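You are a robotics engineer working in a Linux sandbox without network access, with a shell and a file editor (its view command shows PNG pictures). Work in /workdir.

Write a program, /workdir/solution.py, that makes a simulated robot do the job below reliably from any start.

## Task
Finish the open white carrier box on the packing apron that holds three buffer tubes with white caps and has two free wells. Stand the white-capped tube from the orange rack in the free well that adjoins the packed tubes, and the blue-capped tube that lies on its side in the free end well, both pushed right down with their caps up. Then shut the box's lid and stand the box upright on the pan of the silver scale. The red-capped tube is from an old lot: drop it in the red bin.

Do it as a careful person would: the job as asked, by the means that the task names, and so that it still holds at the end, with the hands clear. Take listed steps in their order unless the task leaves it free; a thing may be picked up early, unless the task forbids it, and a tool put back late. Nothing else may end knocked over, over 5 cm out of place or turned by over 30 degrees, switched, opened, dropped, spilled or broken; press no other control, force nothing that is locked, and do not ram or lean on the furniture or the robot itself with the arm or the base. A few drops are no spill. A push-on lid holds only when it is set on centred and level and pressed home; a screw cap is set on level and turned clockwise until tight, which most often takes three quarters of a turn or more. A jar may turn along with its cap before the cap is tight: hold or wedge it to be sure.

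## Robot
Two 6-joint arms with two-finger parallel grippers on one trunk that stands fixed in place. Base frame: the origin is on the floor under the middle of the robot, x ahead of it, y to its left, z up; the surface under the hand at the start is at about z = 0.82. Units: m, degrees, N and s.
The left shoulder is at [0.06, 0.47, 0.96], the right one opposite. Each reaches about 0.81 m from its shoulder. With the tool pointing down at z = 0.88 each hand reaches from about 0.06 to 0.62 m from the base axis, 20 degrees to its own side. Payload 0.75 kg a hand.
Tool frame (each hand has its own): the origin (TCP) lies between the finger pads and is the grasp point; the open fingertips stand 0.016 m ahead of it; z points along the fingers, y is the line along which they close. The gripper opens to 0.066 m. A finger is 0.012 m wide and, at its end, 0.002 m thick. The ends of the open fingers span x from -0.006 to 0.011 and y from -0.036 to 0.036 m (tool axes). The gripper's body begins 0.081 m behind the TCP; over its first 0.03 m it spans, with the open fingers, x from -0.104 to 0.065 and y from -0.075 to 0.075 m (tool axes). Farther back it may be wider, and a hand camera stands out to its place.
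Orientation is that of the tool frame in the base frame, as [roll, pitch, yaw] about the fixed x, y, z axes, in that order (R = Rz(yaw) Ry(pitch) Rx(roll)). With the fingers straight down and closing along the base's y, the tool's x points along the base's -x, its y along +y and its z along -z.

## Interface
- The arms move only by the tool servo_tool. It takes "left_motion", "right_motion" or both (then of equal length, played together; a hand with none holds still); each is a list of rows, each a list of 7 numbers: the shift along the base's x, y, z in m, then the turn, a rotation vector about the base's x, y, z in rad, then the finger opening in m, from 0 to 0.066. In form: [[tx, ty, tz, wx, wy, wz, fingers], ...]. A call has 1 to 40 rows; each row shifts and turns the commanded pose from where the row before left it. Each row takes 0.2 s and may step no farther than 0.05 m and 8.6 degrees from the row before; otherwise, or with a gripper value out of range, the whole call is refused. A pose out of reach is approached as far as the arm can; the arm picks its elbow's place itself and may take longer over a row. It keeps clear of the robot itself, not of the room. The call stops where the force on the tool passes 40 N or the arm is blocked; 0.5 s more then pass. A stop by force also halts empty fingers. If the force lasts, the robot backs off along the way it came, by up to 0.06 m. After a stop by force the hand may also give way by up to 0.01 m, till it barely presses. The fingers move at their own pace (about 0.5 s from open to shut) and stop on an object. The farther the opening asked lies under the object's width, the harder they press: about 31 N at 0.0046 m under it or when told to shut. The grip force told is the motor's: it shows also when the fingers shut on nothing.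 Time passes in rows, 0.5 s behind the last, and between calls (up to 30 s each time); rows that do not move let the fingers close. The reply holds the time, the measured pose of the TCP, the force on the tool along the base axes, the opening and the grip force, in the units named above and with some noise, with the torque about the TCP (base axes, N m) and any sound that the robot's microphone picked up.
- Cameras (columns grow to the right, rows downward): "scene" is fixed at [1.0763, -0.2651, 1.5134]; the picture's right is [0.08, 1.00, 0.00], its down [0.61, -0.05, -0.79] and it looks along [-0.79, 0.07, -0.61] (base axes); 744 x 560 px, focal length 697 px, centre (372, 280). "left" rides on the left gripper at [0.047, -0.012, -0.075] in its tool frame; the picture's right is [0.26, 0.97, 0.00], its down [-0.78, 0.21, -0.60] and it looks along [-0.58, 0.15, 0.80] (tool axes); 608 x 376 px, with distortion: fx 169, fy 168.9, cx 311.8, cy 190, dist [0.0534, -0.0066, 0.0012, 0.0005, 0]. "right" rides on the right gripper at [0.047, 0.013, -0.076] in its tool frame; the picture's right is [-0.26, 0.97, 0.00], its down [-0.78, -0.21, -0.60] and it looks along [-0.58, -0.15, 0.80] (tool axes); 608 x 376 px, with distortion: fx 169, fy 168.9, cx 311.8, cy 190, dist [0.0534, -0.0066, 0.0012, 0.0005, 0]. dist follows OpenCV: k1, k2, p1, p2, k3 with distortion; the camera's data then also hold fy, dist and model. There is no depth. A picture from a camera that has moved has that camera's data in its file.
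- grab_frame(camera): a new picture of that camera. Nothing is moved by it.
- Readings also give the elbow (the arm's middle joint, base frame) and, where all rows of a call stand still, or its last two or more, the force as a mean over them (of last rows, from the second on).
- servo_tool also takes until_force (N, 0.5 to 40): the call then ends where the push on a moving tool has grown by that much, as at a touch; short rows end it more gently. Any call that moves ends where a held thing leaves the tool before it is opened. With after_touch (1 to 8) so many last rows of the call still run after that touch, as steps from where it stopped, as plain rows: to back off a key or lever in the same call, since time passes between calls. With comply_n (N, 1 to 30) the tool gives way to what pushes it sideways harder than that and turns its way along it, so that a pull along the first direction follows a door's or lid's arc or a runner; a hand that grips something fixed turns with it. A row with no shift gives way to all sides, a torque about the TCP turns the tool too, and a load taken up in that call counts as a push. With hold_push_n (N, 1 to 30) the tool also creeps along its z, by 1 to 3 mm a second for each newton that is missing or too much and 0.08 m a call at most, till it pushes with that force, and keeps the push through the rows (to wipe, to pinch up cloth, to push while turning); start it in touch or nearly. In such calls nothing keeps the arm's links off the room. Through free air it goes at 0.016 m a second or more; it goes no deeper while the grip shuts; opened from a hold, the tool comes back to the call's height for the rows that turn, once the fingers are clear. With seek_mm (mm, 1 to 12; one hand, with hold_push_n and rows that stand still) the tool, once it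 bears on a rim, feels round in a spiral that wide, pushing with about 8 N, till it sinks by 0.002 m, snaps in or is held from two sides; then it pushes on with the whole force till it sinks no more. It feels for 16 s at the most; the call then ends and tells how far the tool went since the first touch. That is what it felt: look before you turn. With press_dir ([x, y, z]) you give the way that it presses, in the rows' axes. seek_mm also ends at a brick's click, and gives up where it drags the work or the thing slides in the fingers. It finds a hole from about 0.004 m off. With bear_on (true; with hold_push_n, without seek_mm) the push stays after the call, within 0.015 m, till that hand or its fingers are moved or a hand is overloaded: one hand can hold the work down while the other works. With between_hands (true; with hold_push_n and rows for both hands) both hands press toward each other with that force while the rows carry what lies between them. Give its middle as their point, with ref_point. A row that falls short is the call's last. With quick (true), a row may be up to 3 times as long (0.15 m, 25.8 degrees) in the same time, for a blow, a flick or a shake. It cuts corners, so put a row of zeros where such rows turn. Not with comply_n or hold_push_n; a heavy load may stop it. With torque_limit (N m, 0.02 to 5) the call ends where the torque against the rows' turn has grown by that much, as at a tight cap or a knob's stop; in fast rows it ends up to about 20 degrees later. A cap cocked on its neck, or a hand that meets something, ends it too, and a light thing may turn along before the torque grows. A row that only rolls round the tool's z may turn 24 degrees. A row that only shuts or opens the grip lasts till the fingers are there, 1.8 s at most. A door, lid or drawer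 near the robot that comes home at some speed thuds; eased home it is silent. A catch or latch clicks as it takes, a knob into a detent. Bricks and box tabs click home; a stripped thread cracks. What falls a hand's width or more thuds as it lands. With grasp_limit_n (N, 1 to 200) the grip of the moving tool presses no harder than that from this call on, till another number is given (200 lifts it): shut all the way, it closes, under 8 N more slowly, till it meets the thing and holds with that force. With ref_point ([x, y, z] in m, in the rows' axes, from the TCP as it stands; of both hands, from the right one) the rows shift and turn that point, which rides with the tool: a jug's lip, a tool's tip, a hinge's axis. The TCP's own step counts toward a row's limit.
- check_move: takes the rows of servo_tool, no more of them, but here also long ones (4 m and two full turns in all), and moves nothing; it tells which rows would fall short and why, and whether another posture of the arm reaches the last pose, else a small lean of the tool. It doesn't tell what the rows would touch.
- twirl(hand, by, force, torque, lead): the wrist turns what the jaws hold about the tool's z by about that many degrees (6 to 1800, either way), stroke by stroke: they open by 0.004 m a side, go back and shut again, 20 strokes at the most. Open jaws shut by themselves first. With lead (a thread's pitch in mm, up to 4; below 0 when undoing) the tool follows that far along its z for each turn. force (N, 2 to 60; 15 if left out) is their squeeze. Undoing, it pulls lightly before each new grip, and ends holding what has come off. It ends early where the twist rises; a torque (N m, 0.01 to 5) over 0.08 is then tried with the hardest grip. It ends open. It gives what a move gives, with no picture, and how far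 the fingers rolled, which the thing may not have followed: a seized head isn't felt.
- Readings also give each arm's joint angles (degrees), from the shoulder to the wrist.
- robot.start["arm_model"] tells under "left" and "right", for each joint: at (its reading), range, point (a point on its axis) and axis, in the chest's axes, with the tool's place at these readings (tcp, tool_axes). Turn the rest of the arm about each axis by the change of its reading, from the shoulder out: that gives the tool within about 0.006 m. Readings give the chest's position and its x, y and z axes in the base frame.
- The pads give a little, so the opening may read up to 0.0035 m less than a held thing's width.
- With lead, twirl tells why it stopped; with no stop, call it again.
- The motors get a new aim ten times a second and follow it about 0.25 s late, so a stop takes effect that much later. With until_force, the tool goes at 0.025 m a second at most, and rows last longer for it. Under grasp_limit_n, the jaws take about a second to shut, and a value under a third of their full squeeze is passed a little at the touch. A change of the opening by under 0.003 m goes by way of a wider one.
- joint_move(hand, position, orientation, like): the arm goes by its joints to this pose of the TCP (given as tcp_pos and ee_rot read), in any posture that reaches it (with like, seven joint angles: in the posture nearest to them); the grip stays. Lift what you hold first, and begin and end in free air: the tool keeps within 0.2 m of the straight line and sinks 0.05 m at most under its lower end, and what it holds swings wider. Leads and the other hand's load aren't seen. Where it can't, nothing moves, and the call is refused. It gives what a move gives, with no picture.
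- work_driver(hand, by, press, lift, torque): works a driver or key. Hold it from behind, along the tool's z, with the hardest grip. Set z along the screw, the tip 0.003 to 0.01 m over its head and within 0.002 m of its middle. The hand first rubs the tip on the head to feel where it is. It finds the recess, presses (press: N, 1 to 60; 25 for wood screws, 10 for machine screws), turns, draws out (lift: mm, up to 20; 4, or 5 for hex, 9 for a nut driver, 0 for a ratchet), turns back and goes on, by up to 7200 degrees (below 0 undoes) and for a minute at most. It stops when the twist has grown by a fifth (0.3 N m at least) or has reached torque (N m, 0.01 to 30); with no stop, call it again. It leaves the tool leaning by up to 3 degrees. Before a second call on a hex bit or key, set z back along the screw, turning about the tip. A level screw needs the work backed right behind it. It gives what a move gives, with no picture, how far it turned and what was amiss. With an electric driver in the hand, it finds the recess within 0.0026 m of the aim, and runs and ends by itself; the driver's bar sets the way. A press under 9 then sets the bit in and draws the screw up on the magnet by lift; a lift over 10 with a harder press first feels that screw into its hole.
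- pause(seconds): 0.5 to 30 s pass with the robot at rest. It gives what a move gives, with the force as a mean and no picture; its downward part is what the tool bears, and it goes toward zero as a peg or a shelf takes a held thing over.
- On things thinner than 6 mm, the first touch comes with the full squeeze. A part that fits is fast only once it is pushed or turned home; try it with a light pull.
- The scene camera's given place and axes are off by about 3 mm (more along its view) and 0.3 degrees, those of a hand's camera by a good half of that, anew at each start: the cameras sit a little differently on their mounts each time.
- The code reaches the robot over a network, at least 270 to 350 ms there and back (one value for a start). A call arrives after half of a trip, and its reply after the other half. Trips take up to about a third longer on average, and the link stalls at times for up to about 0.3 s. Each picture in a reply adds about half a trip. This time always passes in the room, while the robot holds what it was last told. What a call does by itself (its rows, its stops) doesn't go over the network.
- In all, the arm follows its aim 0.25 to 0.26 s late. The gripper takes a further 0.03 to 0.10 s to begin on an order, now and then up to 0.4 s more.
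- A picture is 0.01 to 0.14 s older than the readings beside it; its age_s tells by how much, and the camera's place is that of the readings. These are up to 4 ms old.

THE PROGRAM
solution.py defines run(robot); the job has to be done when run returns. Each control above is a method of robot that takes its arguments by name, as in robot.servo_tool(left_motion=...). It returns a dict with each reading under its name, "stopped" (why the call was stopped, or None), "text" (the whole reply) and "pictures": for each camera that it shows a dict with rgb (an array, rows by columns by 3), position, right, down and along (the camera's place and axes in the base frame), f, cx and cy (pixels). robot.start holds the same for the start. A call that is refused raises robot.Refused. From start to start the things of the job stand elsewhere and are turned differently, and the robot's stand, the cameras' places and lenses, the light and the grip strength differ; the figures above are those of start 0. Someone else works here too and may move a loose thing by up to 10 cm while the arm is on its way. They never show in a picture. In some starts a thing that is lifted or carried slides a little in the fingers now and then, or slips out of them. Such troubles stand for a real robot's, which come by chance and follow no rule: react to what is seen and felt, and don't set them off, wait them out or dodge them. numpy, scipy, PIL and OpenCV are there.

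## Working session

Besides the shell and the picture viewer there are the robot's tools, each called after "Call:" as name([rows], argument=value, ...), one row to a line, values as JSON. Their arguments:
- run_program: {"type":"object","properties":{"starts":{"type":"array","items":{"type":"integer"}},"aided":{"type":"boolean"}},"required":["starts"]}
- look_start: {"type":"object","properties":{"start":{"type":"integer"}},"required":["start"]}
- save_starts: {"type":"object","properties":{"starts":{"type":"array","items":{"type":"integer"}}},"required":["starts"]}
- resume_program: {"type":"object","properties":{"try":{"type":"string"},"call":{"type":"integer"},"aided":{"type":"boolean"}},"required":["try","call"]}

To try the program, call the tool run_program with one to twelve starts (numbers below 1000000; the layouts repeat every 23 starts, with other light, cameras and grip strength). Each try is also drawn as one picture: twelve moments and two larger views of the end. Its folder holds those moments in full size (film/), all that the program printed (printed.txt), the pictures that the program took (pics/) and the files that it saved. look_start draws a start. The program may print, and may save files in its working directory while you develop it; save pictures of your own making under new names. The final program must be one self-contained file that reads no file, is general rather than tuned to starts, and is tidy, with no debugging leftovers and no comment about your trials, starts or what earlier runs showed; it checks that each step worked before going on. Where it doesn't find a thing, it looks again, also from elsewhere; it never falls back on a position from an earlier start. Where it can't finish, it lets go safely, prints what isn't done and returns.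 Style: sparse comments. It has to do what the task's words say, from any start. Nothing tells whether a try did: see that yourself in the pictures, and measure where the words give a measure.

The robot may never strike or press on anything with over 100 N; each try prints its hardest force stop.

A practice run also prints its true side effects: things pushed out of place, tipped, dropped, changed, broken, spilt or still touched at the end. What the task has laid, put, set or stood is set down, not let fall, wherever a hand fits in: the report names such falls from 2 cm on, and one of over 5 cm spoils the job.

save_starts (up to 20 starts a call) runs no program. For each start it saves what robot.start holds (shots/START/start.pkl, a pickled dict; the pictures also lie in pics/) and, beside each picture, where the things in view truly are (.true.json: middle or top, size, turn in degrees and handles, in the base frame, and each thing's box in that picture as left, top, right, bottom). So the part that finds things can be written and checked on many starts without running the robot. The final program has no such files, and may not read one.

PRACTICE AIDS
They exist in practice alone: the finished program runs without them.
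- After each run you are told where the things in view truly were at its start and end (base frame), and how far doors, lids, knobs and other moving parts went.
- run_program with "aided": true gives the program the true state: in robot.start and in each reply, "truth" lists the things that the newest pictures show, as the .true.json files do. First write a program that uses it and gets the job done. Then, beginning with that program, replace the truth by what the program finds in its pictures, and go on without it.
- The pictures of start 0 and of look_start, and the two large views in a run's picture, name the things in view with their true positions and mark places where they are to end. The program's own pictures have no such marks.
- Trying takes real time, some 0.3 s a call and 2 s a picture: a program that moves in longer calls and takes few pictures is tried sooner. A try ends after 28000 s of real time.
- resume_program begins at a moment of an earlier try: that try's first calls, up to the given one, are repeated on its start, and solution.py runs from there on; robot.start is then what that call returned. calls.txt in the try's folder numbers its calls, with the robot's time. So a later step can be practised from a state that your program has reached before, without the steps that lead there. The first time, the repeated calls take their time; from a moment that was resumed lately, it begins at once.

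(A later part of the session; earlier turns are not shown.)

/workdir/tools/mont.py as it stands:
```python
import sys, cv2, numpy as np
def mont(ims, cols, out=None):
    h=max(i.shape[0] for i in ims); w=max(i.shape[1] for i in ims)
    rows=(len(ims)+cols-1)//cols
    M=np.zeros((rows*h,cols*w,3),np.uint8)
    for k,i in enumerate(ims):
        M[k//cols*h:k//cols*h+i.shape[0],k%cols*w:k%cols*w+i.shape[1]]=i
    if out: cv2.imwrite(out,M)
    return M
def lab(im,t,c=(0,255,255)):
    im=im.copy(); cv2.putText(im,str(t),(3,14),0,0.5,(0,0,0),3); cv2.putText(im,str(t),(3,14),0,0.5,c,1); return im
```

```bash
cd /workdir && cat parts/g_job.py; cat tools/tracing.py exp0.py exp_drop.py build.sh
```

```text
# ---------------------------------------------------------------- the job

GRIP, FINGERTIP = np.array([3.3, 0, 11]) * MM, np.array([3.3, 0, 16]) * MM
WELLS = {WHITE_TUBE: -PITCH * Y, BLUE_TUBE: -2 * PITCH * Y}
SLIP = spread([0.002, 0.3 * MM, 0.002], [1.5, 6, 0.01])
REGRASP = 5  # the cost of having to set a thing down and take it anew
NUDGED = [standing(0.003, 3)]
# Folding the lid with the fingers astride the box: the front fingertip's x and z in the box's frame (mm),
# the hand's tilt over the box (degrees), the opening (mm), and the steps taken to get there.
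FOLD = [(-20, 40, 0, 60, 1), (-12, 46, 0, 25, 4), (-12, 46, 32, 25, 3), (-19, 49, 32, 25, 1), (-25, 49, 32, 25, 1),
        (-25, 34, 32, 25, 2)]


class Job(Scout):
    def holder(self, name):
        return next((arm for arm in self.arms.values() if arm.load == name), None)

    def check_on(self, arm, name, least=0.36, wider=NUDGED):
        """Looks at a thing with a hand's camera; it must be where it was, or else the rack that it stands in."""
        view = self.survey(arm.side, name)
        if not self.see(view, name, least, wider):
            if self.world.parent[name] != RACK:
                raise Lost(name)
            if not self.see(view, RACK, 0.33):
                raise Lost(RACK)

    def confirm(self, name, views, least):
        """A larger thing must be where it was, in one of the views that should show it well."""
        views = [view for view in views if self.in_sight(view, name, 0.5)]
        if not any([self.see(view, name, least, [standing(0.005, 3)]) for view in views]):
            raise Lost(name)

    # ------------------------------------------------------------ picking a tube up

    def grasps(self, name):
        """Ways to take a tube: the lean from its axis if by the cap, the tool's axes, the point gripped in the tube's frame."""
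        axis = self.world.pose(name).R[:, 2]
        if axis[2] > 0.7:
            return [(lean, aligning(Z, axis) @ tool_axes(head, lean), 0 * Z) for lean in (35, 45, 55) for head in range(-180, 180, 10)]
        by_cap = [(lean, tool_axes(heading(-axis), 90 - lean, 180), 0 * Z) for lean in (62, 66, 70, 76, 83)]
        by_waist = [(None, tool_axes(heading(axis), lean, roll), TIP / 3) for lean in range(-45, 46, 15) for roll in (0, 180)]
        return by_waist + by_cap * (name in WELLS)

    def plan_pick(self, name):
        tube, options = self.world.pose(name), []
        for arm in self.arms.values():
            distance, tips, onward = self.surroundings(arm, [name]), finger_points(0.024), {}
            for lean, R, point in self.grasps(name):
                cost = self.cost(arm, holding(R, tube @ point, GRIP), distance, tips, 0.002)
                if cost < np.inf:
                    if lean not in onward:
                        held = Pose(GRIP, tool_axes(0, lean or 0).T)
                        ways = self.ways_to_bin(arm) if name == RED_TUBE else self.ways_in(arm, name, held) if lean else []
                        onward[lean] = min([REGRASP] + [way[0] for way in ways])
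                    options.append((cost + onward[lean] + (0 if lean else (angle(R[:, 2], -Z) / 40) ** 2), arm, R, point))
        return cheapest(options, f"take the {name}", 30)

    def pick(self, name):
        arm, R, point = self.plan_pick(name)
        self.park(self.other(arm))
        planned = self.world.pose(name)
        lying, back = planned.R[2, 2] < 0.7, unit(Z - R[:, 2])

        def at(way):
            tube = self.world.pose(name)
            turned = about(Z, lying * (heading(tube.R[:, 2]) - heading(planned.R[:, 2])))
            return holding(turned @ R, tube @ point + way * back, GRIP)

        self.travel(arm, at(0.06), 0.045)
        self.check_on(arm, name, 0.22, [level_spread(planned, [0.003, 0.003, 0.2 * MM], [0.2, 0.2, 5])] * int(lying))
        for way in (0.025, 0.009):
            arm.move(at(way), 0.01, opening=0.028)
            self.check_on(arm, name, 0.22, ())
        arm.settle(at(-0.7 * MM * lying), 1.1 * MM, point=GRIP)
        if not 0.006 < arm.grip(0, grasp_limit_n=200) < 0.016:
            arm.grip(0.028)
            arm.move(at(0.05), 0.01)
            raise Lost(name)
        held = self.world.between(name, arm.side)[0]
        note('gripped', arm.width, fmt(held.p))
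        pinched = Pose(held.p * (1, 0, 1), aligning(held.R[:, 2], held.R[:, 2] * (1, 0, 1)) @ held.R)
        pinched.R = np.c_[np.cross(Y, pinched.R[:, 2]), Y, pinched.R[:, 2]]
        self.world.put(name, pinched, spread([0.001, 0.3 * MM, 0.001], [1, 2.5, 0.01]), arm.side)
        arm.move(arm.tool.shifted((0.025 if lying else 0.035) * Z), 0.007)
        self.see(self.survey(arm.side), name, 0.3, [SLIP])
        note('held', fmt(self.world.value[name].p), angle(self.world.value[name].R[:, 2], -Z))
        return arm

    # ------------------------------------------------------------ standing it in its well

    def over_well(self, name, held, head, height, aside=0 * Z):
        """The tool's pose that has the held tube's tip at a height over its well, the cap a little off the lid."""
        R = tool_axes(head, angle(held.R[:, 2], -Z))
        R = aligning(R @ held.R[:, 2], (-0.05, 0, 1)) @ R
        return self.world.pose(BOX) @ holding(R, WELLS[name] + aside + height * Z, held @ TIP)

    @staticmethod
    def below_cap(held):
        """How much lower than by its cap a tube is held."""
        return max(-(held.inv @ GRIP)[2] - 0.001, 0)

    def ways_in(self, arm, name, held):
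        if self.below_cap(held) > 0.008:
            return []
        distance, tips = self.surroundings(arm, [name]), finger_points(0.016)
        return [(self.cost(arm, self.over_well(name, held, head, 0.031), distance, tips, 0.0) + (head / 70) ** 2, head)
                for head in range(-60, 61, 10)]

    def post_watcher(self, arm, postures, target, across):
        """Puts the hand's camera where it sees the target from the side of the other hand's heading."""
        distance = self.surroundings(arm, others=postures, depth=max(NEAR_SIDE, target[0] + 0.08))
        tips, options = finger_points(OPEN), []
        for swing, dip in product((-120, -100, -80, -60, 60, 80, 100, 120), (25, 37, 50)):
            if abs(wrap(across + swing - self.world.pose(BOX).yaw)) < 102:
                for roll, far in product((180, 135, -135, 90, -90, 0), (0.125, 0.16, 0.2, 0.26)):
                    goal = self.eyeing(arm, target, far, across + swing, dip, roll)
                    cost = ((abs(swing) - 90) / 50) ** 2 + ((dip - 45) / 25) ** 2 + 10 * (far - 0.125)
                    options.append((cost + self.cost(arm, goal, distance, tips, 0.015), goal, swing, dip, roll, far))
        self.travel(arm, cheapest(options, "watch the box")[0], OPEN)
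        self.survey(arm.side)

    def track(self, name, sources, whole=False):
        """Looks at the box and the held tube; gives the tip's place over its well."""
        self.world.blur(BOX, standing(0.3 * MM, 0.3))
        self.world.blur(name, SLIP * (0.3 if whole else 0.01))
        views = [self.look(source) for source in sources]
        if not any([self.see(view, BOX, wider=NUDGED) for view in views]):
            raise Lost(BOX)
        seen = [self.see(view, name, 0.4, [4 * SLIP] * (whole and view is views[0])) for view in views]
        tube = self.world.between(name, BOX)[0]
        note('tip', fmt(tube @ TIP - WELLS[name]), np.degrees(tube.R[:2, 2]).round(1), 'held', fmt(self.world.value[name].p), TRUTH(self, '', self.world.pose(name) @ (-0.019 * Z)), STATE(self))
        return tube @ TIP - WELLS[name], seen

    def insert(self, arm, name):
        head, = cheapest(self.ways_in(arm, name, self.world.value[name]), f"put the {name} in", 20)
        watcher = self.other(arm)

        def at(height, aside=0 * Z):
            return self.over_well(name, self.world.value[name], head, height, aside)

        self.park(watcher)
        self.travel(arm, at(0.066), clear=0.025)
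        self.track(name, [arm.side])
        box, sources = self.world.pose(BOX), [arm.side, "scene"]
        with suppress(Unreachable):
            postures = [q for q in (arm.q, arm.joints(at(0.024))) if q is not None]
            self.post_watcher(watcher, postures, box @ (WELLS[name] + 0.052 * Z), box.yaw + head)
            sources = [watcher.side, arm.side]
        for attempt in range(12):
            aside = about(Z, 137 * attempt - 94) @ X * 0.45 * MM * np.sqrt(max(attempt - 1, 0))
            arm.move(at(0.06), 0.008)
            tip, seen = self.track(name, sources, True)
            if norm(tip[:2]) > 0.004 or not (seen[0] or (any(seen) and attempt > 1)):
                continue
            arm.move(at(0.046), 0.006)
            self.track(name, sources)
            arm.move(at(0.04, aside), 0.005)
            for _ in range(3):
                arm.settle(at(WELL_MOUTH + 0.003, aside), np.array([0.4, 0.4, 1.2]) * MM, 5, self.world.value[name] @ TIP)
                if np.abs(self.track(name, sources)[0] - aside)[:2].max() < 0.55 * MM:
                    break
            arm.move(at(WELL_MOUTH - 0.004, aside), 0.003)
            if self.track(name, sources)[0][2] < WELL_MOUTH - 0.0015:
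                arm.move(at(0.019 + self.below_cap(self.world.value[name])), 0.003)
                if (self.world.between(name, BOX)[0] @ TIP)[2] < WELL_MOUTH - 0.004:
                    break
        else:
            raise Failed(f"the {name} does not go into its well")
        note('IN after', attempt + 1)
        arm.grip(0.0165)
        self.assume_in_well(name)
        arm.move(arm.tool.shifted(0.03 * Z - 0.025 * about(Z, box.yaw + head) @ X), 0.008)

    def assume_in_well(self, name):
        self.world.put(name, Pose(WELLS[name] + WELL_FLOOR * Z - TIP), spread([0.4 * MM, 0.4 * MM, 0.001], 1), BOX)

    def view_box(self, steep):
        box = self.world.pose(BOX)
        view = self.peer(box @ (0.045 * Z), 0.15, BOX, NEAR_SIDE + 0.02, steep=steep, facing=box.yaw)
        if not self.see(view, BOX, 0.35, NUDGED):
            raise Lost(BOX)
        return view

    def seated(self, name):
        """Whether a tube's cap shows in its well, level with the others."""
        view = self.view_box(60)
        top = ring(CAP / 2 * Z, 6.2 * MM, -1, 24, channel=CAPS[name] or GREY)
        found = self.match(view, name, lambda eye: top, spread([0, 0, 0.003], 0))
        tint = view.contrast(found.pose @ (CAP / 2 * Z)[None], 0.012, BLUE, rank=6)[0]
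        proud = found.pose.minus(self.world.pose(name))[2]
        note('SEATED', '%.2f tint %.2f proud %.1f' % (found.merit, tint, proud / MM), TRUTH(self, '', self.world.pose(name) @ (-0.019 * Z)), STATE(self))
        return proud < 0.005 and (tint > 0.12 if CAPS[name] else found.merit > 0.35)

    def pack(self, name):
        self.need(BOX, name)
        if self.world.parent[name] != BOX:
            self.insert(self.holder(name) or self.pick(name), name)
        if not self.seated(name):
            self.press(*self.lid_hand(), WELLS[name] + 0.046 * Z, 0.09)
            if not self.seated(name):
                raise Lost(name)
        self.packed += 1
        self.world.forget(name)

    # ------------------------------------------------------------ shutting the lid

    def astride(self, R, x, z, tilt, opening):
        tilted = about(Y, -tilt)
        return self.world.pose(BOX) @ holding(tilted @ R, (np.array([x, 0, z]) + tilted @ X * opening / 2) * MM, FINGERTIP)

    def lid_hand(self):
        """The arm, and its tool's axes in the box's frame, that best gets astride the box."""
        options = []
        for arm in self.arms.values():
            distance = self.surroundings(arm, [BOX, *WELLS])
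            for head, lean in product((90, -90), (0, 12, -12, 24)):
                R = tool_axes(head, lean)
                costs = [self.cost(arm, self.astride(R, *key[:4]), distance, finger_points(key[3] * MM), 0.003) for key in FOLD[::5]]
                options.append((sum(costs) + (lean / 40) ** 2, arm, R))
        arm, R = cheapest(options, "get at the lid", 20)
        self.park(self.other(arm))
        return arm, R

    def fold(self, arm, R):
        """One finger braces the box's front while the other brings the lid over and tucks it in."""
        self.travel(arm, self.astride(R, -23, 100, 0, 66), OPEN)
        self.check_on(arm, BOX)
        arm.move(self.astride(R, -23, 75, 0, 66))
        self.check_on(arm, BOX)
        arm.move(self.astride(R, *FOLD[0][:4]), 0.008, opening=FOLD[0][3] * MM)
        self.see(self.look(arm.side), BOX, wider=NUDGED)
        for before, after in zip(FOLD, FOLD[1:]):
            for key in np.linspace(before[:4], after[:4], after[4] + 1)[1:]:
                arm.move(self.astride(R, *key), 0.002, opening=key[3] * MM)
        note('folded', self.state.get('heard'))
        self.lid = 0.0
        arm.move(self.astride(R, -25, 58, 32, 25), 0.005)
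        arm.move(self.astride(R, -25, 72, 0, 50), 0.01, opening=0.05)

    def press(self, arm, R, point, start):
        """Pushes the shut fingertips down from a height to a point in the box's frame."""
        def at(height):
            return self.world.pose(BOX) @ holding(R, point * (1, 1, 0) + height * Z, FINGERTIP)

        self.travel(arm, at(start + 0.015), 0.04, 0.02)
        self.check_on(arm, BOX, 0.3)
        arm.move(at(start + 0.004), 0.005, opening=0.0)
        arm.settle(at(start), 0.001, point=FINGERTIP)
        arm.move(at(point[2]), 0.002, free=False)
        note('pressed', fmt(self.world.between(arm.side, BOX)[0] @ FINGERTIP), arm.value('ft_force'))
        arm.move(at(start + 0.022), 0.008)

    def lid_angle(self):
        view = self.view_box(30)
        merits = {lid: self.match(view, BOX, box_shape(4, lid)).merit for lid in (0.0, 12.0, 120.0)}
        note('LID', np.round(list(merits.values()), 2), STATE(self))
        return max(merits, key=merits.get)

    def shut(self):
        self.need(BOX)
        for _ in range(3):
            arm, R = self.lid_hand()
            if self.lid > 45:
                self.fold(arm, R)
            self.press(arm, R, np.array([-4.5, 0, 46]) * MM, 0.058)
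            self.lid = self.lid_angle()
            if not self.lid:
                return
        raise Failed("the lid does not stay shut")

    # ------------------------------------------------------------ standing the box on the scale

    def on_pan(self, held, yaw, height):
        return self.world.pose(SCALE) @ flat(*(PAN + height * Z), yaw) @ held.inv

    def ways_to_pan(self, arm, held):
        distance, tips = self.surroundings(arm, [BOX]), finger_points(0.04)
        return [(self.cost(arm, self.on_pan(held, yaw, 0), distance, tips, 0.003) + (wrap(2 * yaw) / 80) ** 2, yaw)
                for yaw in (0, 10, -10, 20, -20, 180, 170, -170)]

    def lift_box(self):
        options = []
        for arm in self.arms.values():
            distance = self.surroundings(arm, [BOX])
            for head, lean, roll in product((90, -90), (0, 15, 25, 35, 45), (0, 180)):
                grasp = holding(tool_axes(head, lean, roll), 0.032 * Z, GRIP)
                cost = self.cost(arm, self.world.pose(BOX) @ grasp, distance, finger_points(0.04), 0.003)
                if cost < np.inf:
                    options.append((cost + min(REGRASP, min(self.ways_to_pan(arm, grasp.inv))[0]) + (lean / 60) ** 2, arm, grasp))
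        arm, grasp = cheapest(options, "carry the box", 20)
        self.park(self.other(arm))
        back = unit(0.4 * Z - grasp.R[:, 2])
        self.travel(arm, self.world.pose(BOX) @ grasp.shifted(0.075 * back), 0.05)
        self.check_on(arm, BOX, 0.3)
        arm.move(self.world.pose(BOX) @ grasp.shifted(0.04 * back), 0.01, opening=0.04)
        self.check_on(arm, BOX, 0.3)
        arm.move(self.world.pose(BOX) @ grasp, 0.006)
        arm.settle(self.world.pose(BOX) @ grasp, 0.001, point=GRIP)
        arm.grip(0, grasp_limit_n=20)
        if not 0.016 < arm.grip(0) < 0.026:
            arm.grip(0.05)
            arm.move(arm.tool.shifted(0.06 * Z), 0.01)
            raise Lost(BOX)
        self.world.attach(BOX, arm.side, spread(0.5 * MM, 1))
        arm.move(arm.tool.shifted(0.012 * Z), 0.004)
        return arm

    def put_on_pan(self, arm):
        yaw, = cheapest(self.ways_to_pan(arm, self.world.value[BOX]), "reach the scale", 20)
        self.travel(arm, self.on_pan(self.world.value[BOX], yaw, 0.012), clear=0.012)
        views = [self.look(arm.side), self.look("scene")]
        self.confirm(SCALE, views, 0.33)
        self.see(views[0], BOX, 0.4, [spread(0.002, 4)])
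        note('over', STATE(self), self.world.pose(BOX).p)
        for height in (0.004, -0.003):
            arm.move(self.on_pan(self.world.value[BOX], yaw, height), 0.002, free=height > 0)
        arm.grip(0.04)
        self.world.put(BOX, flat(*PAN, yaw), standing(0.002, 2), SCALE)
        arm.move(arm.tool.shifted(0.065 * Z), 0.008)

    def weigh(self):
        self.need(SCALE, BOX)
        if self.world.parent[BOX] != SCALE:
            arm = self.holder(BOX) or self.lift_box()
            self.put_on_pan(arm)
            if self.see(self.look(arm.side), BOX, 0.4, NUDGED):
                note('WEIGHED', STATE(self), self.world.pose(BOX).p)
                return
        if not self.see(self.peer(self.world.pose(BOX) @ (0.03 * Z), 0.17, BOX, steep=55), BOX, 0.33, [standing(0.006, 6)]):
            raise Lost(BOX)

    # ------------------------------------------------------------ dropping the old tube

    def ways_to_bin(self, arm):
        distance, bin_ = self.surroundings(arm, [BIN, RED_TUBE]), self.world.pose(BIN)
        goals = [(lean, bin_ @ holding(tool_axes(head, lean, roll), 0.035 * Z, GRIP))
                 for head, lean, roll in product((90, -90), (0, 15), (0, 180))]
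        return [(self.cost(arm, goal, distance, finger_points(0.03), 0.003) + lean / 50 + abs(heading(goal.R[:, 0]) % 360 - 180) / 360, goal)
                for lean, goal in goals]

    def put_in_bin(self, arm):
        goal, = cheapest(self.ways_to_bin(arm), "reach the bin", 20)
        self.travel(arm, goal.shifted(0.065 * Z), clear=0.025)
        self.confirm(BIN, [self.look(arm.side), self.look("scene")], 0.33)
        arm.move(cheapest(self.ways_to_bin(arm), "reach the bin", 20)[0], 0.01)
        arm.grip(0.03)
        self.world.put(RED_TUBE, Pose(0.01 * Z, LYING.R), spread(0.02, 20), BIN)
        arm.move(arm.tool.shifted(0.09 * Z), 0.015)

    def discard(self):
        self.need(BIN, RED_TUBE)
        if self.world.parent[RED_TUBE] != BIN:
            arm = self.holder(RED_TUBE) or self.pick(RED_TUBE)
            self.put_in_bin(arm)
            if self.in_bin(self.look(arm.side)):
                return
        if not self.in_bin(self.peer(self.world.pose(BIN).p, 0.24)):
            raise Lost(RED_TUBE)

    def in_bin(self, view):
        """Whether something pale of a tube's size lies on the bin's red floor."""
        self.confirm(BIN, [view], 0.25)
        view.pose = self.world.pose(view.camera)
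        at = view.project(self.world.pose(BIN) @ block_points((-0.038, -0.052, 0.008), (0.038, 0.057, 0.0081), 0.002))
        redness = sample(view.channels[RED], at)
        pale = (view.sees(at) & (redness < 0.3 * np.median(redness))).sum()
        note('IN BIN', pale, len(at), view.sees(at).mean(), np.median(redness))
        return pale > 50

    # ------------------------------------------------------------ keeping at it

    def set_down(self, arm):
        """Puts what a hand holds on a free spot that both arms reach."""
        name, options = arm.load, []
        distance, tips, held = self.surroundings(arm, depth=NEAR_SIDE), self.tips(arm, arm.width + 0.016), self.world.value[name]
        for x, y, yaw, flip in product((0.29, 0.35, 0.41), np.arange(-4, 5) * 0.05, range(0, 360, 45), (0, 180)):
            pose = flat(x, y, 0, yaw) @ SIGNS[name].rest @ Pose(R=about(Z, flip))
            goal = pose @ held.inv
            if goal.R[2, 2] < -0.4 and distance(goal @ tips, 0.0).min() > 0.025:
                awkward = 2 + 2 * pose.R[0] @ (-X if name == BOX else Z)
                options.append((self.cost(arm, goal, distance, tips, 0.025) + (y / 0.08) ** 2 + abs(x - 0.36) / 0.1 + awkward, goal, pose))
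        goal, pose = cheapest(options, f"set the {name} down", 30)
        self.travel(arm, goal.shifted(0.025 * Z), clear=0.02)
        arm.move(goal, 0.003)
        arm.grip(arm.width + 0.016)
        self.world.put(name, pose, level_spread(pose, [0.004, 0.004, 0.3 * MM], [0.2, 0.2, 5]))
        arm.move(goal.shifted(0.065 * Z), 0.008)

    def free_hands(self):
        for arm in self.arms.values():
            if arm.load:
                self.set_down(arm)

    def achieve(self, step, *args):
        """Does a step; what is lost on the way is looked for anew, and after other trouble it is taken up afresh."""
        for tries_left in range(6, -1, -1):
            try:
                return step(*args)
            except Failed as trouble:
                note('TROUBLE', repr(trouble), self.robot.n)
                if isinstance(trouble, Lost):
                    self.mislaid(trouble.name)
                else:
                    self.free_hands()
                if not tries_left or isinstance(trouble, Missing):
                    raise

    def mislaid(self, name):
        """A tube that was lost right over its well may have dropped into it."""
        loose = name in WELLS and self.world.parent[name] is None and self.world.knows(BOX)
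        if loose and norm((self.world.between(name, BOX)[0] @ TIP - WELLS[name])[:2]) < 0.01:
            self.assume_in_well(name)
        else:
            self.lose(name)


def run(robot):
    job = Job(RECORD(robot))
    job.look_round()
    carrier_steps = [("stand the white-capped tube in its well", job.pack, WHITE_TUBE),
                     ("stand the blue-capped tube in its well", job.pack, BLUE_TUBE),
                     ("shut the lid", job.shut), ("stand the box on the scale", job.weigh)]
    for steps in (carrier_steps, [("drop the red-capped tube in the bin", job.discard)]):
        try:
            while steps:
                note('STEP', steps[0][0], job.robot.n, job.state['time_s'])
                job.achieve(*steps[0][1:])
                steps.pop(0)
        except Failed as trouble:
            note('FAILED', trouble)
            print(f"Not done ({trouble}): {', '.join(step[0] for step in steps)}.")
            with suppress(Failed):
                job.free_hands()
    with suppress(Failed):
        job.park_both()
# development only: appended to the program
import sys; sys.path.insert(0,'/workdir/tools')
from rec import Rec,note
from mont import lab
import os
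_n=[0]
def fmt(d): return '[%s]'%' '.join('%.1f'%x for x in np.asarray(d)*np.r_[[1e3]*3,[57.3]*3][:len(d)])
def TRACE(rig,view,name,shape,found,least):
    k=getattr(rig.robot,'n',0); _n[0]+=1
    note('  see',k,view.camera[0],name.split('-')[0],'%.2f/%.2f'%(found.score,found.merit),'n%d'%found.seen,fmt(found.revision[2]),'wide' if np.ndim(found.loose) else '','' if found.merit>least else 'REJECT')
    import pickle
    with open('seen.pkl','ab') as f: pickle.dump((k,view.camera,name,found.merit,(view.pose.p,view.pose.R),(found.pose.p,found.pose.R),np.packbits(view.free)),f)
    rows,at,_,_=in_picture(view,found.pose,shape(found.pose.inv@view.pose.p))
    if not len(at): return
    c=(at.min(0)+at.max(0))/2; half=(at.max(0)-at.min(0)).max()/2+14; size=360; s=size/(2*half)
    M=np.array([[s,0,size/2-s*c[0]],[0,s,size/2-s*c[1]]])
    im=cv2.warpAffine(np.ascontiguousarray(view.rgb[...,::-1]),M,(size,size),flags=cv2.INTER_CUBIC)
    for u in at: cv2.circle(im,tuple(np.round((M@[*u,1])*16).astype(int)),16,(0,160,0) if found.merit>least else (0,0,255),-1,cv2.LINE_AA,4)
    os.makedirs('tr',exist_ok=True)
    cv2.imwrite('tr/%03d_%03d_%s_%s.jpg'%(k,_n[0],view.camera[0],name.split('-')[0].replace(' ','')),lab(im,'%d %s %s %.2f'%(k,view.camera[0],name,found.merit)))
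def tlist(T): return T['things'] if isinstance(T,dict) else T
def MISS(arm,miss): note('    miss',arm.side[0],fmt(miss),arm.rig.state['stopped'] or '')
def TRUTH(rig,name,near=None):
    T=[t for t in tlist(getattr(rig.robot,'truth',None) or []) if t['name'].startswith(name)]
    if near is not None and T: T=[min(T,key=lambda t:norm(np.array(t.get('centre',t.get('top')))-near))]
    return [(t.get('centre',t.get('top')),t.get('tilt',t.get('now')),t.get('yaw')) for t in T]
def PLAN(what,cost,choice): note('PLAN',what,'%.2f'%cost,[getattr(c,'side',None) or (np.round(c,2).tolist() if np.ndim(c)==0 and not isinstance(c,Pose) else ('h%.0f l%.0f'%(heading(c[:,2]),angle(c[:,2],-Z)) if np.ndim(c)==2 else '')) for c in choice])
def STATE(job):
    b=job.world.pose('box').p
    return TRUTH(job,'carrier',b)+TRUTH(job,'box lid',b)
def STOP(arm): note('STOPPED',arm.side,arm.rig.robot.n,arm.rig.state['stopped'],arm.width,arm.value('ft_force'),arm.rig.state.get('heard'))
def ROUTE(arm,lift,spare,ends): note('    route',arm.side[0],lift,'%.3f'%spare,np.round(ends,3))
def HUNT(rig,view,name,fits):
    k=rig.robot.n; _n[0]+=1
    note('HUNT',k,view.camera[0],name,' | '.join('%.2f%s (%.3f %.3f %.0f)'%(f.merit,'c%.2f'%f.caps if hasattr(f,'caps') else '',*f.pose.p[:2],heading(f.pose.R[:,2 if name in CAPS else 0])) for f in fits[:4]))
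    im=np.ascontiguousarray(view.rgb[...,::-1]); shape=rig.bare_shape(name)
    for f,c in list(zip(fits,((0,160,0),(255,0,0),(0,0,255))))[::-1]:
        for u in in_picture(view,f.pose,shape(f.pose.inv@view.pose.p))[1]: cv2.circle(im,tuple(np.round(u*16).astype(int)),8,c,-1,cv2.LINE_AA,4)
    os.makedirs('hunt',exist_ok=True)
    cv2.imwrite('hunt/%03d_%03d_%s_%s.jpg'%(k,_n[0],view.camera[0],name.split('-')[0].replace(' ','')),lab(im,'%d %s %s'%(k,name,' '.join('%.2f'%f.merit for f in fits[:3]))))
    with open('hunts.pkl','ab') as f: pickle.dump((k,view.camera,name,(view.pose.p,view.pose.R),np.packbits(view.free)),f)
import pickle
RECORD=Rec

# fault injection, development only: lets a load go part way through its first long carry
import os
_start=int(os.getcwd().split('start')[-1]) if 'start' in os.getcwd() else 0
DROPS={WHITE_TUBE:[.35,.7,.55][_start%3],RED_TUBE:.6,BLUE_TUBE:.5}
_route=Rig.route
def route(self,arm,goal,opening,clear):
    path=_route(self,arm,goal,opening,clear)
    if arm.load in DROPS:
        n=int(len(path)*DROPS.pop(arm.load)); arm.follow(path[:n]); note('FAULT drop',arm.load,arm.tool.p,self.robot.n)
        self.robot.servo_tool(**{arm.side+'_motion':[[0,0,0,0,0,0,.016]]*3})
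        return path[n:]
    return path
Rig.route=route
note('cwd',os.getcwd())
#!/bin/bash
cd /workdir; cat parts/*.py tools/tracing.py "$1" > solution.py; python -c "import ast;ast.parse(open('solution.py').read())"
```

```bash
cd /workdir && cat tools/env.py tools/sim.py tools/tr.py tools/hu.py tools/s.sh tools/n.sh; ls runs | tail -20
```

```text
import sys,glob,pickle,json,time; sys.path.insert(0,'/workdir/tools')
from rec import load
from mont import mont,lab
for _f in sorted(glob.glob('/workdir/parts/*.py')): exec(compile(open(_f).read(),_f,'exec'))
def start(i): return pickle.load(open(f'/workdir/shots/{i}/start.pkl','rb'))
def readpose(s,h): return Pose(s[h+'_tcp_pos'],Rotation.from_euler('xyz',s[h+'_ee_rot'],degrees=True).as_matrix())
def frames(run):
    L=load(run); st=L[0][2]; out=[]
    for k,(n,kw,r) in enumerate(L):
        if 'left_tcp_pos' in r: st=r
        if n=='grab_frame': out.append((k,kw['camera'],r['pictures'][kw['camera']],st,r.get('truth')))
    return out
def bgr(v): return np.ascontiguousarray(v.rgb[...,::-1])
def overlay(v,items,k=4,pad=25,size=None):
    """items: (shape,pose,colour)"""
    pts=[(in_picture(v,p,s(p.inv@v.pose.p))[1],c) for s,p,c in items]
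    allp=np.vstack([p for p,c in pts]+[np.zeros((0,2))])
    if not len(allp): allp=np.array([[300,180.]])
    c=(allp.min(0)+allp.max(0))/2; half=(allp.max(0)-allp.min(0)).max()/2+pad
    size=size or 480; k=size/(2*half)
    M=np.array([[k,0,size/2-k*c[0]],[0,k,size/2-k*c[1]]])
    im=cv2.warpAffine(bgr(v),M,(size,size),flags=cv2.INTER_CUBIC)
    for p,col in pts:
        for u in p: cv2.circle(im,tuple(np.round((M@[*u,1])*16).astype(int)),20,col,-1,cv2.LINE_AA,4)
    return im
def tlist(T): return T['things'] if isinstance(T,dict) else T
def truebox(T):
    t=[t for t in tlist(T) if t['name']=='carrier box' and abs(t['foot_top_z'][0]-.826)>.002 and t['centre'][0]<.52][0]
    return flat(*t['centre'][:2],t['foot_top_z'][0],t['yaw']+90)
def rect(v,P,z,w,h,k=3000,grid=True):
    xs=(np.arange(int(w*k))+.5)/k-w/2; ys=(np.arange(int(h*k))+.5)/k-h/2
    g=np.stack(np.meshgrid(xs,-ys),-1); g=np.dstack([g,np.full(g.shape[:2],z)])
    px=v.project(P@g).astype(np.float32)
    im=cv2.remap(bgr(v),px,None,cv2.INTER_CUBIC)
    if grid:
      for i in range(-10,11):
        for j in range(-10,11):
            cv2.circle(im,(int((w/2+i*.01)*k),int((h/2+j*.01)*k)),1 if i and j else 2,(255,0,0),-1)
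    return im
def moved(shape,P):
    def f(eye):
        r=shape(P.inv@eye).copy(); r[:,:3]=P@r[:,:3]; r[:,3:6]=r[:,3:6]@P.R.T; r[:,6:9]=r[:,6:9]@P.R.T; return r
    return f
def world_shape(by):
    S=[moved(box_shape(),flat(.4,by,.82,0)),moved(box_shape(0),flat(.55,by-.08,.826,0)),moved(rack_shape,flat(.6453,by-.2448,.82,86)),moved(scale_shape,flat(.35,by-.26,.82,0))]
    return lambda eye: np.vstack([s(eye) for s in S])
def carried(cov,source,target):
    A=carrier(source,target); return A@cov@A.T
def seen(run):
    f=open(run+'/seen.pkl','rb'); out=[]
    while True:
        try: out.append(pickle.load(f))
        except EOFError: return out
def pics(run):
    L=load(run); P={}
    for k,(n,kw,r) in enumerate(L):
        for c,p in (r.get('pictures') or {}).items(): P[k,c+' camera']=p
    return P
def seen_views(run,pat,least=-9):
    P=pics(run)
    for k,cam,name,merit,vp,fp,free in seen(run):
        if pat in name and merit>least:
            ks=[j for j in range(k,max(k-4,-1),-1) if (j,cam) in P]
            if not ks: continue
            V=View(P[ks[0],cam]); V.pose=Pose(*vp); V.camera=cam; V.free=np.unpackbits(free)[:V.height*V.width].reshape(V.height,V.width)
            yield k,V,name,merit,Pose(*fp)
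exec(open('/workdir/t5.py').read().split("if __name__")[0])
def TRUTH(*a): return ''
STATE=fmt=TRUTH
def made(i,**moved):
    job=Job(Fake(i)); TR=truths(i)
    for n,P in TR.items(): job.world.put(n,P,spread(.001,1))
    for a in job.arms.values(): a.q=PARKED.copy()
    return job,TR
import sys,glob,cv2
sys.path.insert(0,'/workdir/tools')
from mont import mont
run,pat=sys.argv[1],sys.argv[2]; lo,hi=(int(sys.argv[3]),int(sys.argv[4])) if len(sys.argv)>4 else (0,9999); size=int(sys.argv[5]) if len(sys.argv)>5 else 300
import re
fs=[f for f in sorted(glob.glob(f'/workdir/runs/{run}*/tr/*.jpg')) if re.search(pat,f.split('/')[-1]) and lo<=int(f.split('/')[-1][:3])<=hi]
cols=1800//size
if len(fs)>cols*4: fs=[fs[round(i*(len(fs)-1)/(cols*4-1))] for i in range(cols*4)]
mont([cv2.resize(cv2.imread(f),(size,size),interpolation=cv2.INTER_AREA) for f in fs],min(cols,len(fs)),'/workdir/v/a.png')
import sys,glob,cv2,re
sys.path.insert(0,'/workdir/tools')
from mont import mont
run,pat=sys.argv[1],sys.argv[2]; lo,hi=(int(sys.argv[3]),int(sys.argv[4])) if len(sys.argv)>4 else (0,9999)
fs=[f for f in sorted(glob.glob(f'/workdir/runs/{run}*/hunt/*.jpg')) if re.search(pat,f.split('/')[-1]) and lo<=int(f.split('/')[-1][:3])<=hi][:9]
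mont([cv2.resize(cv2.imread(f),(608,400),interpolation=cv2.INTER_AREA) for f in fs],3,'/workdir/v/a.png')
#!/bin/bash
# one-line-per-event summary of runs
for d in runs/$1*; do echo "== ${d#runs/}: $(grep -a "TROUBLE\|FAILED\|STOPPED\|^IN \|SEATED\|^LID\|pressed\|^held" $d/notes.txt | sed 's/ \[(.*//; s/^held \[[^]]*\] \(..\).*/h\1/; s/^pressed \[[^ ]* [^ ]* \([^]]*\)\].*/p\1/; s/IN after /in/; s/SEATED /S/; s/IN BIN \([0-9]*\).*/bin\1/' | cut -c1-90 | paste -sd';')"; done
#!/bin/bash
# brief notes of a run
grep -v "route\|miss\|  see\|PLAN look\|^holes" runs/$1/notes.txt | sed 's/np.float64//g; s/, None//g; s/ | .*//' | cut -c1-${2:-200}
021_start25
021_start28
021_start31
021_start33
021_start36
022_start0
022_start28
022_start40
022_start53
023_start40
023_start41
023_start42
023_start43
023_start44
023_start45
023_start46
023_start53
024_start43
024_start46
024_start47
```

```bash
cd /workdir && tools/n.sh 024_start43 220 | sed -n 1,120p; ls runs/024_start43 runs/024_start43/film
```

```text
cwd /workdir/runs/024_start43
HUNT 0 s rack 0.57 (0.647 0.089 86)
HUNT 0 s bin 0.51 (0.302 -0.178 35)
HUNT 0 s scale 0.59 (0.352 0.076 -0)
HUNT 0 s spare box 0.56 (0.556 0.262 -180)
HUNT 3 r box 0.53 (0.406 0.334 1)
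HUNT 6 l box 0.56 (0.405 0.331 -2)
STEP stand the white-capped tube in its well 6 58.1
PLAN take the white-capped tube 1.09 ['left', 'h-10 l35', '']
gripped 0.0112 [4.0 -1.0 10.7]
held [3.3 -0.1 10.3] 37.05719056794697
PLAN put the white-capped tube in 0.04 [0]
FAULT drop white-capped tube [0.5059 0.2393 0.9934] 20
TROUBLE Lost('the white-capped tube is not where it was') 22
SEATED 0.12 tint -0.01 proud 1.6 [([0.4, 0.33, 0.845], 0, -90.0)] [([0.4, 0.33, 0.845], 0, -90.0), ([0.417, 0.33, 0.883], 120.0)]
PLAN get at the lid 0.09 ['left', 'h90 l12']
pressed [1.1 -16.5 45.1] [ 2.5 -1.4  6. ]
SEATED 0.21 tint -0.01 proud 2.1 [([0.4, 0.33, 0.845], 0, -90.0)] [([0.4, 0.33, 0.845], 0, -90.0), ([0.419, 0.33, 0.882], 132.2)]
TROUBLE Lost('the white-capped tube is not where it was') 32
HUNT 34 s white-capped tube 0.64 (0.514 0.197 -101)
HUNT 36 l white-capped tube 0.46 (0.511 0.192 -101)
PLAN take the white-capped tube 1.26 ['left', 'h79 l20', '']
gripped 0.0112 [3.5 0.3 12.5]
held [3.4 0.1 12.3] 69.16406225651396
PLAN put the white-capped tube in 0.14 [10]
tip [1.3 -0.3 68.1] [-3.   0.3] held [3.6 0.0 12.2] [([0.402, 0.315, 0.911], 3, 85.0)] [([0.4, 0.33, 0.845], 0, -90.0), ([0.419, 0.33, 0.882], 132.2)]
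PLAN watch the box 1.86 ['', 80, 37, 180, 0.26]
tip [1.1 -0.4 59.0] [-2.7  0.2] held [3.2 0.0 12.3] [([0.401, 0.315, 0.902], 3, 85.0)] [([0.4, 0.33, 0.845], 0, -90.0), ([0.419, 0.33, 0.882], 132.2)]
tip [0.4 1.6 44.7] [-2.1 -0.1] held [3.2 -0.0 12.4] [([0.4, 0.317, 0.888], 3, 85.0)] [([0.4, 0.33, 0.845], 0, -90.0), ([0.419, 0.33, 0.882], 132.2)]
tip [0.1 1.0 34.5] [-2.8  0.3] held [3.2 -0.0 12.4] [([0.4, 0.317, 0.878], 3, 85.0)] [([0.4, 0.33, 0.845], 0, -90.0), ([0.42, 0.33, 0.881], 132.3)]
tip [0.2 0.3 36.9] [-3.1  0.3] held [3.2 -0.0 12.4] [([0.4, 0.316, 0.88], 4, 85.0)] [([0.4, 0.33, 0.845], 0, -90.0), ([0.42, 0.33, 0.881], 132.3)]
tip [-0.3 -0.6 29.4] [-2.6  0.1] held [3.2 -0.0 12.4] [([0.4, 0.316, 0.872], 3, 85.0)] [([0.401, 0.331, 0.845], 0, -90.0), ([0.42, 0.331, 0.881], 132.3)]
IN after 1
SEATED 0.69 tint -0.00 proud 0.3 [([0.402, 0.317, 0.845], 0, 86.0)] [([0.401, 0.331, 0.845], 0, -89.0), ([0.421, 0.332, 0.881], 132.3)]
STEP stand the blue-capped tube in its well 81 267.5
HUNT 83 s blue-capped tube 0.73 (0.438 0.159 -81)
HUNT 85 l blue-capped tube 0.73 (0.437 0.159 -83)
PLAN take the blue-capped tube 0.39 ['left', 'h96 l14', '']
gripped 0.0113 [3.2 -0.7 12.9]
held [3.1 -0.2 13.1] 73.77721583592059
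PLAN put the blue-capped tube in 0.17 [20]
FAULT drop blue-capped tube [0.4207 0.2539 0.955 ] 99
TROUBLE Lost('the blue-capped tube is not where it was') 101
SEATED 0.00 tint -0.06 proud -0.0 [([0.402, 0.317, 0.845], 0, 86.0)] [([0.401, 0.331, 0.845], 0, -89.0), ([0.421, 0.332, 0.881], 132.3)]
PLAN get at the lid 0.06 ['left', 'h0 l0']
pressed [0.6 -29.6 47.7] [ 1.9 -0.8  5.8]
SEATED 0.00 tint -0.03 proud -0.0 [([0.402, 0.317, 0.845], 0, 86.0)] [([0.401, 0.331, 0.845], 0, -89.0), ([0.421, 0.332, 0.881], 132.3)]
TROUBLE Lost('the blue-capped tube is not where it was') 111
HUNT 113 s blue-capped tube 0.19 (0.295 0.034 77)
HUNT 115 l blue-capped tube 0.12 (0.560 0.062 -90)
HUNT 117 l blue-capped tube 0.18 (0.550 -0.063 119)
HUNT 119 s blue-capped tube 0.17 (0.295 0.034 77)
HUNT 121 l blue-capped tube 0.15 (0.532 0.136 118)
HUNT 123 l blue-capped tube 0.67 (0.540 0.357 -132)
HUNT 125 l blue-capped tube 0.56 (0.538 0.354 -129)
PLAN take the blue-capped tube 1.68 ['left', 'h51 l7', '']
gripped 0.0113 [2.1 -0.0 12.7]
held [2.5 0.4 12.7] 80.74089633500536
PLAN put the blue-capped tube in 0.63 [30]
tip [-0.3 -0.6 63.4] [-2.6  0.6] held [2.5 0.4 12.5] [([0.4, 0.3, 0.906], 2, 125.0)] [([0.401, 0.331, 0.845], 0, -89.0), ([0.421, 0.332, 0.881], 132.3)]
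PLAN watch the box 2.14 ['', 60, 37, 180, 0.26]
tip [-1.3 -1.1 60.5] [-0.8  2.5] held [3.3 0.3 12.8] [([0.4, 0.301, 0.904], 3, 125.0)] [([0.401, 0.331, 0.845], 0, -89.0), ([0.421, 0.332, 0.881], 132.3)]
tip [-0.6 -0.7 46.3] [-3.2  0. ] held [3.3 0.3 12.2] [([0.401, 0.301, 0.89], 5, 126.0)] [([0.401, 0.331, 0.845], 0, -89.0), ([0.421, 0.332, 0.881], 132.3)]
tip [0.0 -5.2 35.2] [-2.7 -0.3] held [3.4 0.2 12.3] [([0.402, 0.302, 0.879], 5, 127.0)] [([0.401, 0.331, 0.845], 0, -89.0), ([0.421, 0.332, 0.881], 132.3)]
tip [0.5 -0.2 35.8] [-3.2 -0.2] held [3.2 0.2 11.9] [([0.401, 0.307, 0.879], 5, 125.0)] [([0.401, 0.332, 0.845], 0, -89.0), ([0.421, 0.333, 0.881], 132.3)]
tip [-0.2 -1.8 33.9] [-3.7 -0.3] held [3.2 0.1 11.7] [([0.402, 0.305, 0.877], 5, 124.0)] [([0.402, 0.332, 0.845], 0, -89.0), ([0.421, 0.332, 0.881], 132.4)]
tip [0.1 3.3 60.7] [-1.2  2.1] held [3.4 0.2 11.6] [([0.403, 0.307, 0.904], 4, 125.0)] [([0.402, 0.332, 0.845], 0, -89.0), ([0.421, 0.333, 0.881], 132.4)]
tip [0.2 -5.4 44.8] [-3.2 -0.4] held [3.5 0.1 11.5] [([0.403, 0.303, 0.888], 6, 127.0)] [([0.402, 0.332, 0.845], 0, -89.0), ([0.421, 0.333, 0.881], 132.4)]
tip [0.4 -1.7 35.2] [-3.   0.3] held [3.5 0.2 11.5] [([0.403, 0.308, 0.879], 6, 125.0)] [([0.401, 0.334, 0.845], 0, -89.0), ([0.421, 0.334, 0.881], 132.5)]
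tip [0.5 -0.4 35.0] [-3.2  0.1] held [3.4 0.1 11.5] [([0.403, 0.309, 0.879], 6, 125.0)] [([0.401, 0.335, 0.845], 0, -89.0), ([0.421, 0.335, 0.881], 132.6)]
tip [-0.3 -1.5 33.5] [-3.5 -0. ] held [3.5 0.1 11.4] [([0.404, 0.308, 0.877], 7, 125.0)] [([0.402, 0.334, 0.845], 0, -89.0), ([0.422, 0.334, 0.881], 132.6)]
tip [-0.2 5.1 59.4] [-3.1 -0.5] held [3.3 0.1 11.4] [([0.403, 0.312, 0.903], 6, 126.0)] [([0.402, 0.335, 0.845], 0, -89.0), ([0.421, 0.336, 0.881], 132.7)]
tip [-1.0 0.1 60.1] [-1.9  0.9] held [3.5 0.1 11.8] [([0.402, 0.307, 0.904], 5, 127.0)] [([0.402, 0.335, 0.845], 0, -89.0), ([0.421, 0.336, 0.881], 132.7)]
tip [-0.4 -2.6 45.4] [-3.1 -0.4] held [3.4 0.1 11.8] [([0.403, 0.307, 0.889], 6, 127.0)] [([0.402, 0.335, 0.845], 0, -89.0), ([0.421, 0.336, 0.881], 132.7)]
tip [0.7 -0.6 35.4] [-3.   0.3] held [3.4 0.1 11.8] [([0.404, 0.309, 0.879], 6, 126.0)] [([0.402, 0.336, 0.845], 0, -89.0), ([0.421, 0.336, 0.881], 132.9)]
tip [0.4 1.2 33.5] [-3.9 -0.3] held [3.4 0.1 11.7] [([0.404, 0.308, 0.877], 7, 126.0)] [([0.402, 0.335, 0.845], 0, -88.0), ([0.422, 0.336, 0.881], 132.9)]
tip [-0.1 -1.4 58.4] [-1.1  1. ] held [3.3 0.1 11.0] [([0.405, 0.307, 0.902], 6, 125.0)] [([0.402, 0.336, 0.845], 0, -89.0), ([0.422, 0.336, 0.881], 133.0)]
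tip [-0.6 -3.7 47.6] [-3.   0.2] held [3.4 0.1 11.3] [([0.403, 0.309, 0.891], 8, 127.0)] [([0.402, 0.336, 0.845], 0, -89.0), ([0.422, 0.336, 0.881], 133.0)]
tip [-0.5 1.9 34.4] [-2.8  0. ] held [3.4 0.1 11.4] [([0.405, 0.313, 0.878], 8, 126.0)] [([0.403, 0.339, 0.845], 0, -88.0), ([0.422, 0.34, 0.881], 133.1)]
tip [0.8 -2.2 36.0] [-3.1  0.2] held [3.5 0.1 11.3] [([0.406, 0.311, 0.88], 8, 129.0)] [([0.403, 0.339, 0.845], 0, -87.0), ([0.423, 0.34, 0.881], 133.2)]
tip [0.5 -1.2 36.0] [-3. -0.] held [3.5 0.0 11.3] [([0.406, 0.314, 0.88], 8, 128.0)] [([0.403, 0.339, 0.845], 0, -87.0), ([0.422, 0.34, 0.881], 133.3)]
tip [-0.4 -1.5 33.3] [-3.5  0.1] held [3.6 0.0 11.3] [([0.406, 0.314, 0.877], 8, 128.0)] [([0.404, 0.34, 0.845], 0, -87.0), ([0.423, 0.341, 0.881], 133.4)]
tip [-3.1 1.5 58.8] [-6.2 -1.1] held [3.4 -0.3 4.2] [([0.407, 0.317, 0.902], 7, 129.0)] [([0.404, 0.341, 0.845], 0, -86.0), ([0.423, 0.342, 0.881], 133.4)]
tip [-1.3 -0.3 49.3] [-4.  -0.4] held [3.6 -0.3 4.6] [([0.413, 0.317, 0.893], 5, 131.0)] [([0.406, 0.34, 0.846], 5, -86.0), ([0.429, 0.341, 0.88], 133.4)]
TROUBLE Lost('the box is not where it was') 239
HUNT 242 r box 0.21 (0.415 -0.025 174)
HUNT 244 r box 0.16 (0.287 0.032 -179)
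HUNT 246 r box 0.15 (0.656 -0.301 143)
HUNT 248 r box 0.04 (0.392 0.039 -178)
HUNT 250 r box 0.08 (0.634 -0.551 134)
HUNT 252 r box 0.11 (0.474 -0.272 -50)
HUNT 254 r box 0.12 (0.627 -0.307 -97)
TROUBLE Missing('the box is nowhere to be seen') 254
PLAN set the blue-capped tube down 6.35 ['', '']
FAILED the box is nowhere to be seen
STEP drop the red-capped tube in the bin 258 781.3
HUNT 261 s red-capped tube 0.79 (0.554 -0.083 -16)
HUNT 263 r red-capped tube 0.57 (0.527 -0.066 -92)
PLAN take the red-capped tube 1.38 ['right', 'h88 l30', '']
gripped 0.0097 [-11.0 -3.2 6.3]
held [-9.9 0.0 6.6] 58.3920410724165
PLAN reach the bin 0.15 ['']
FAULT drop red-capped tube [ 0.4143 -0.0959  0.9463] 277
TROUBLE Lost('the red-capped tube is not where it was') 279
HUNT 281 s red-capped tube 0.78 (0.356 -0.055 179)
HUNT 283 r red-capped tube 0.67 (0.356 -0.055 -179)
PLAN take the red-capped tube 0.26 ['right', 'h0 l0', '']
gripped 0.009 [-12.0 1.0 13.6]
held [-11.9 -0.0 13.7] 86.81126274800472
PLAN reach the bin 0.15 ['']
PLAN reach the bin 0.15 ['']
IN BIN 233 4480 0.9502232142857143 0.8017556
runs/024_start43:
calls.txt
film
film.png
hunt
hunts.pkl
log.pkl
notes.txt
pics
printed.txt
seen.pkl
solution.py
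tr

runs/024_start43/film:
00_0s.png
01_79s.png
02_115s.png
03_151s.png
04_198s.png
05_250s.png
06_334s.png
07_413s.png
08_520s.png
09_661s.png
10_835s.png
11_913s.png
```

```bash
cd /workdir && python tools/tr.py 024_start43 '.' 140 160 300; grep -a "  see\|^tip\|miss" runs/024_start43/notes.txt | awk '$1=="see" && $2>=136 && $2<=175' | cut -c1-160
```

```text
  see 138 l rack 0.42/0.42 n96 [-0.7 0.3 1.2 -0.1 0.5 0.2]  
  see 138 l blue 0.57/0.51 n52 [-0.0 0.9 -0.6 2.1 -0.2 -0.0]  
  see 141 l box 0.54/0.53 n152 [-0.4 0.2 -0.2 0.4 -0.1 0.2]  
  see 141 l blue 0.46/0.46 n50 [-0.2 -0.1 0.0 -0.4 0.3 0.0]  
  see 143 r box 0.57/0.57 n146 [-1.2 0.5 0.4 0.0 0.1 0.2]  
  see 146 r box 0.55/0.55 n145 [0.1 0.1 -0.3 -0.1 -0.1 0.1]  
  see 146 l box 0.52/0.52 n155 [-0.2 -0.1 -0.4 0.1 -0.1 0.0]  
  see 146 r blue 0.65/0.64 n40 [1.3 -0.2 -2.0 -1.5 3.2 -0.0] wide 
  see 146 l blue 0.52/0.51 n51 [-1.3 -0.1 1.2 0.5 -0.2 -0.0]  
  see 149 r box 0.48/0.48 n94 [-0.2 0.3 0.2 -0.0 0.1 -0.0]  
  see 149 l box 0.54/0.54 n140 [0.4 0.3 -0.1 0.4 -0.0 1.0] wide 
  see 149 r blue 0.70/0.70 n29 [-0.5 -0.1 -0.2 0.0 0.2 0.0]  
  see 149 l blue 0.47/0.47 n37 [-0.4 0.1 0.2 0.1 -0.3 -0.0]  
  see 155 r box 0.52/0.51 n79 [-0.7 0.5 -0.0 -0.2 0.1 -0.2]  
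  see 155 l box 0.49/0.47 n141 [1.3 5.3 0.2 -0.0 -0.1 -1.8] wide 
  see 155 r blue 0.52/0.52 n20 [0.1 -0.6 -0.2 -0.1 0.1 -0.1]  
  see 155 l blue 0.29/0.29 n35 [-0.2 -0.0 0.2 0.0 -0.1 -0.0]  REJECT
  see 159 r box 0.52/0.52 n81 [1.0 -2.8 -0.7 -0.0 0.0 -1.8] wide 
  see 159 l box 0.50/0.48 n137 [-1.5 2.5 0.0 -0.1 0.1 1.5]  
  see 159 r blue 0.72/0.72 n20 [-0.3 0.2 0.1 0.0 -0.0 0.0]  
  see 159 l blue 0.51/0.51 n21 [-0.2 -0.1 0.2 -0.1 -0.1 0.0]  
  see 162 r box 0.53/0.52 n84 [0.7 -0.5 -0.9 0.0 0.1 -0.2]  
  see 162 l box 0.52/0.51 n140 [0.9 0.5 -0.9 0.0 0.0 1.1] wide 
  see 162 r blue 0.76/0.76 n11 [-0.4 0.3 0.0 0.1 0.1 0.0]  
  see 162 l blue 0.63/0.62 n19 [-0.1 -0.1 0.1 -0.1 -0.1 0.0]  
  see 165 r box 0.52/0.50 n133 [-1.9 0.2 -0.2 -0.0 -0.2 0.3]  
  see 165 l box 0.54/0.52 n138 [-0.9 -4.6 0.6 0.3 0.1 1.4] wide 
  see 165 r blue 0.78/0.77 n37 [-0.4 -0.4 -1.4 -0.4 2.0 -0.1]  
  see 165 l blue 0.61/0.60 n51 [0.1 0.0 0.9 -0.3 0.3 0.0]  
  see 168 r box 0.47/0.45 n87 [2.1 4.0 0.7 -0.0 0.1 -3.0] wide 
  see 168 l box 0.47/0.46 n127 [-0.8 1.5 -0.3 -0.2 0.1 1.0]  
  see 168 r blue 0.54/0.54 n30 [0.2 -0.1 0.0 -0.0 -0.2 -0.0]  
  see 168 l blue 0.45/0.45 n43 [-0.1 -0.0 -0.1 -0.1 -0.2 -0.0]  
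  see 174 r box 0.56/0.55 n84 [0.1 0.7 1.3 -0.1 0.3 -0.3]  
  see 174 l box 0.51/0.49 n137 [-0.6 1.5 0.5 0.1 -0.2 0.4]  
  see 174 r blue 0.89/0.89 n16 [0.0 0.1 0.1 0.0 -0.0 0.0]  
  see 174 l blue 0.58/0.58 n20 [-0.0 0.0 0.0 0.0 -0.0 -0.0]  
```

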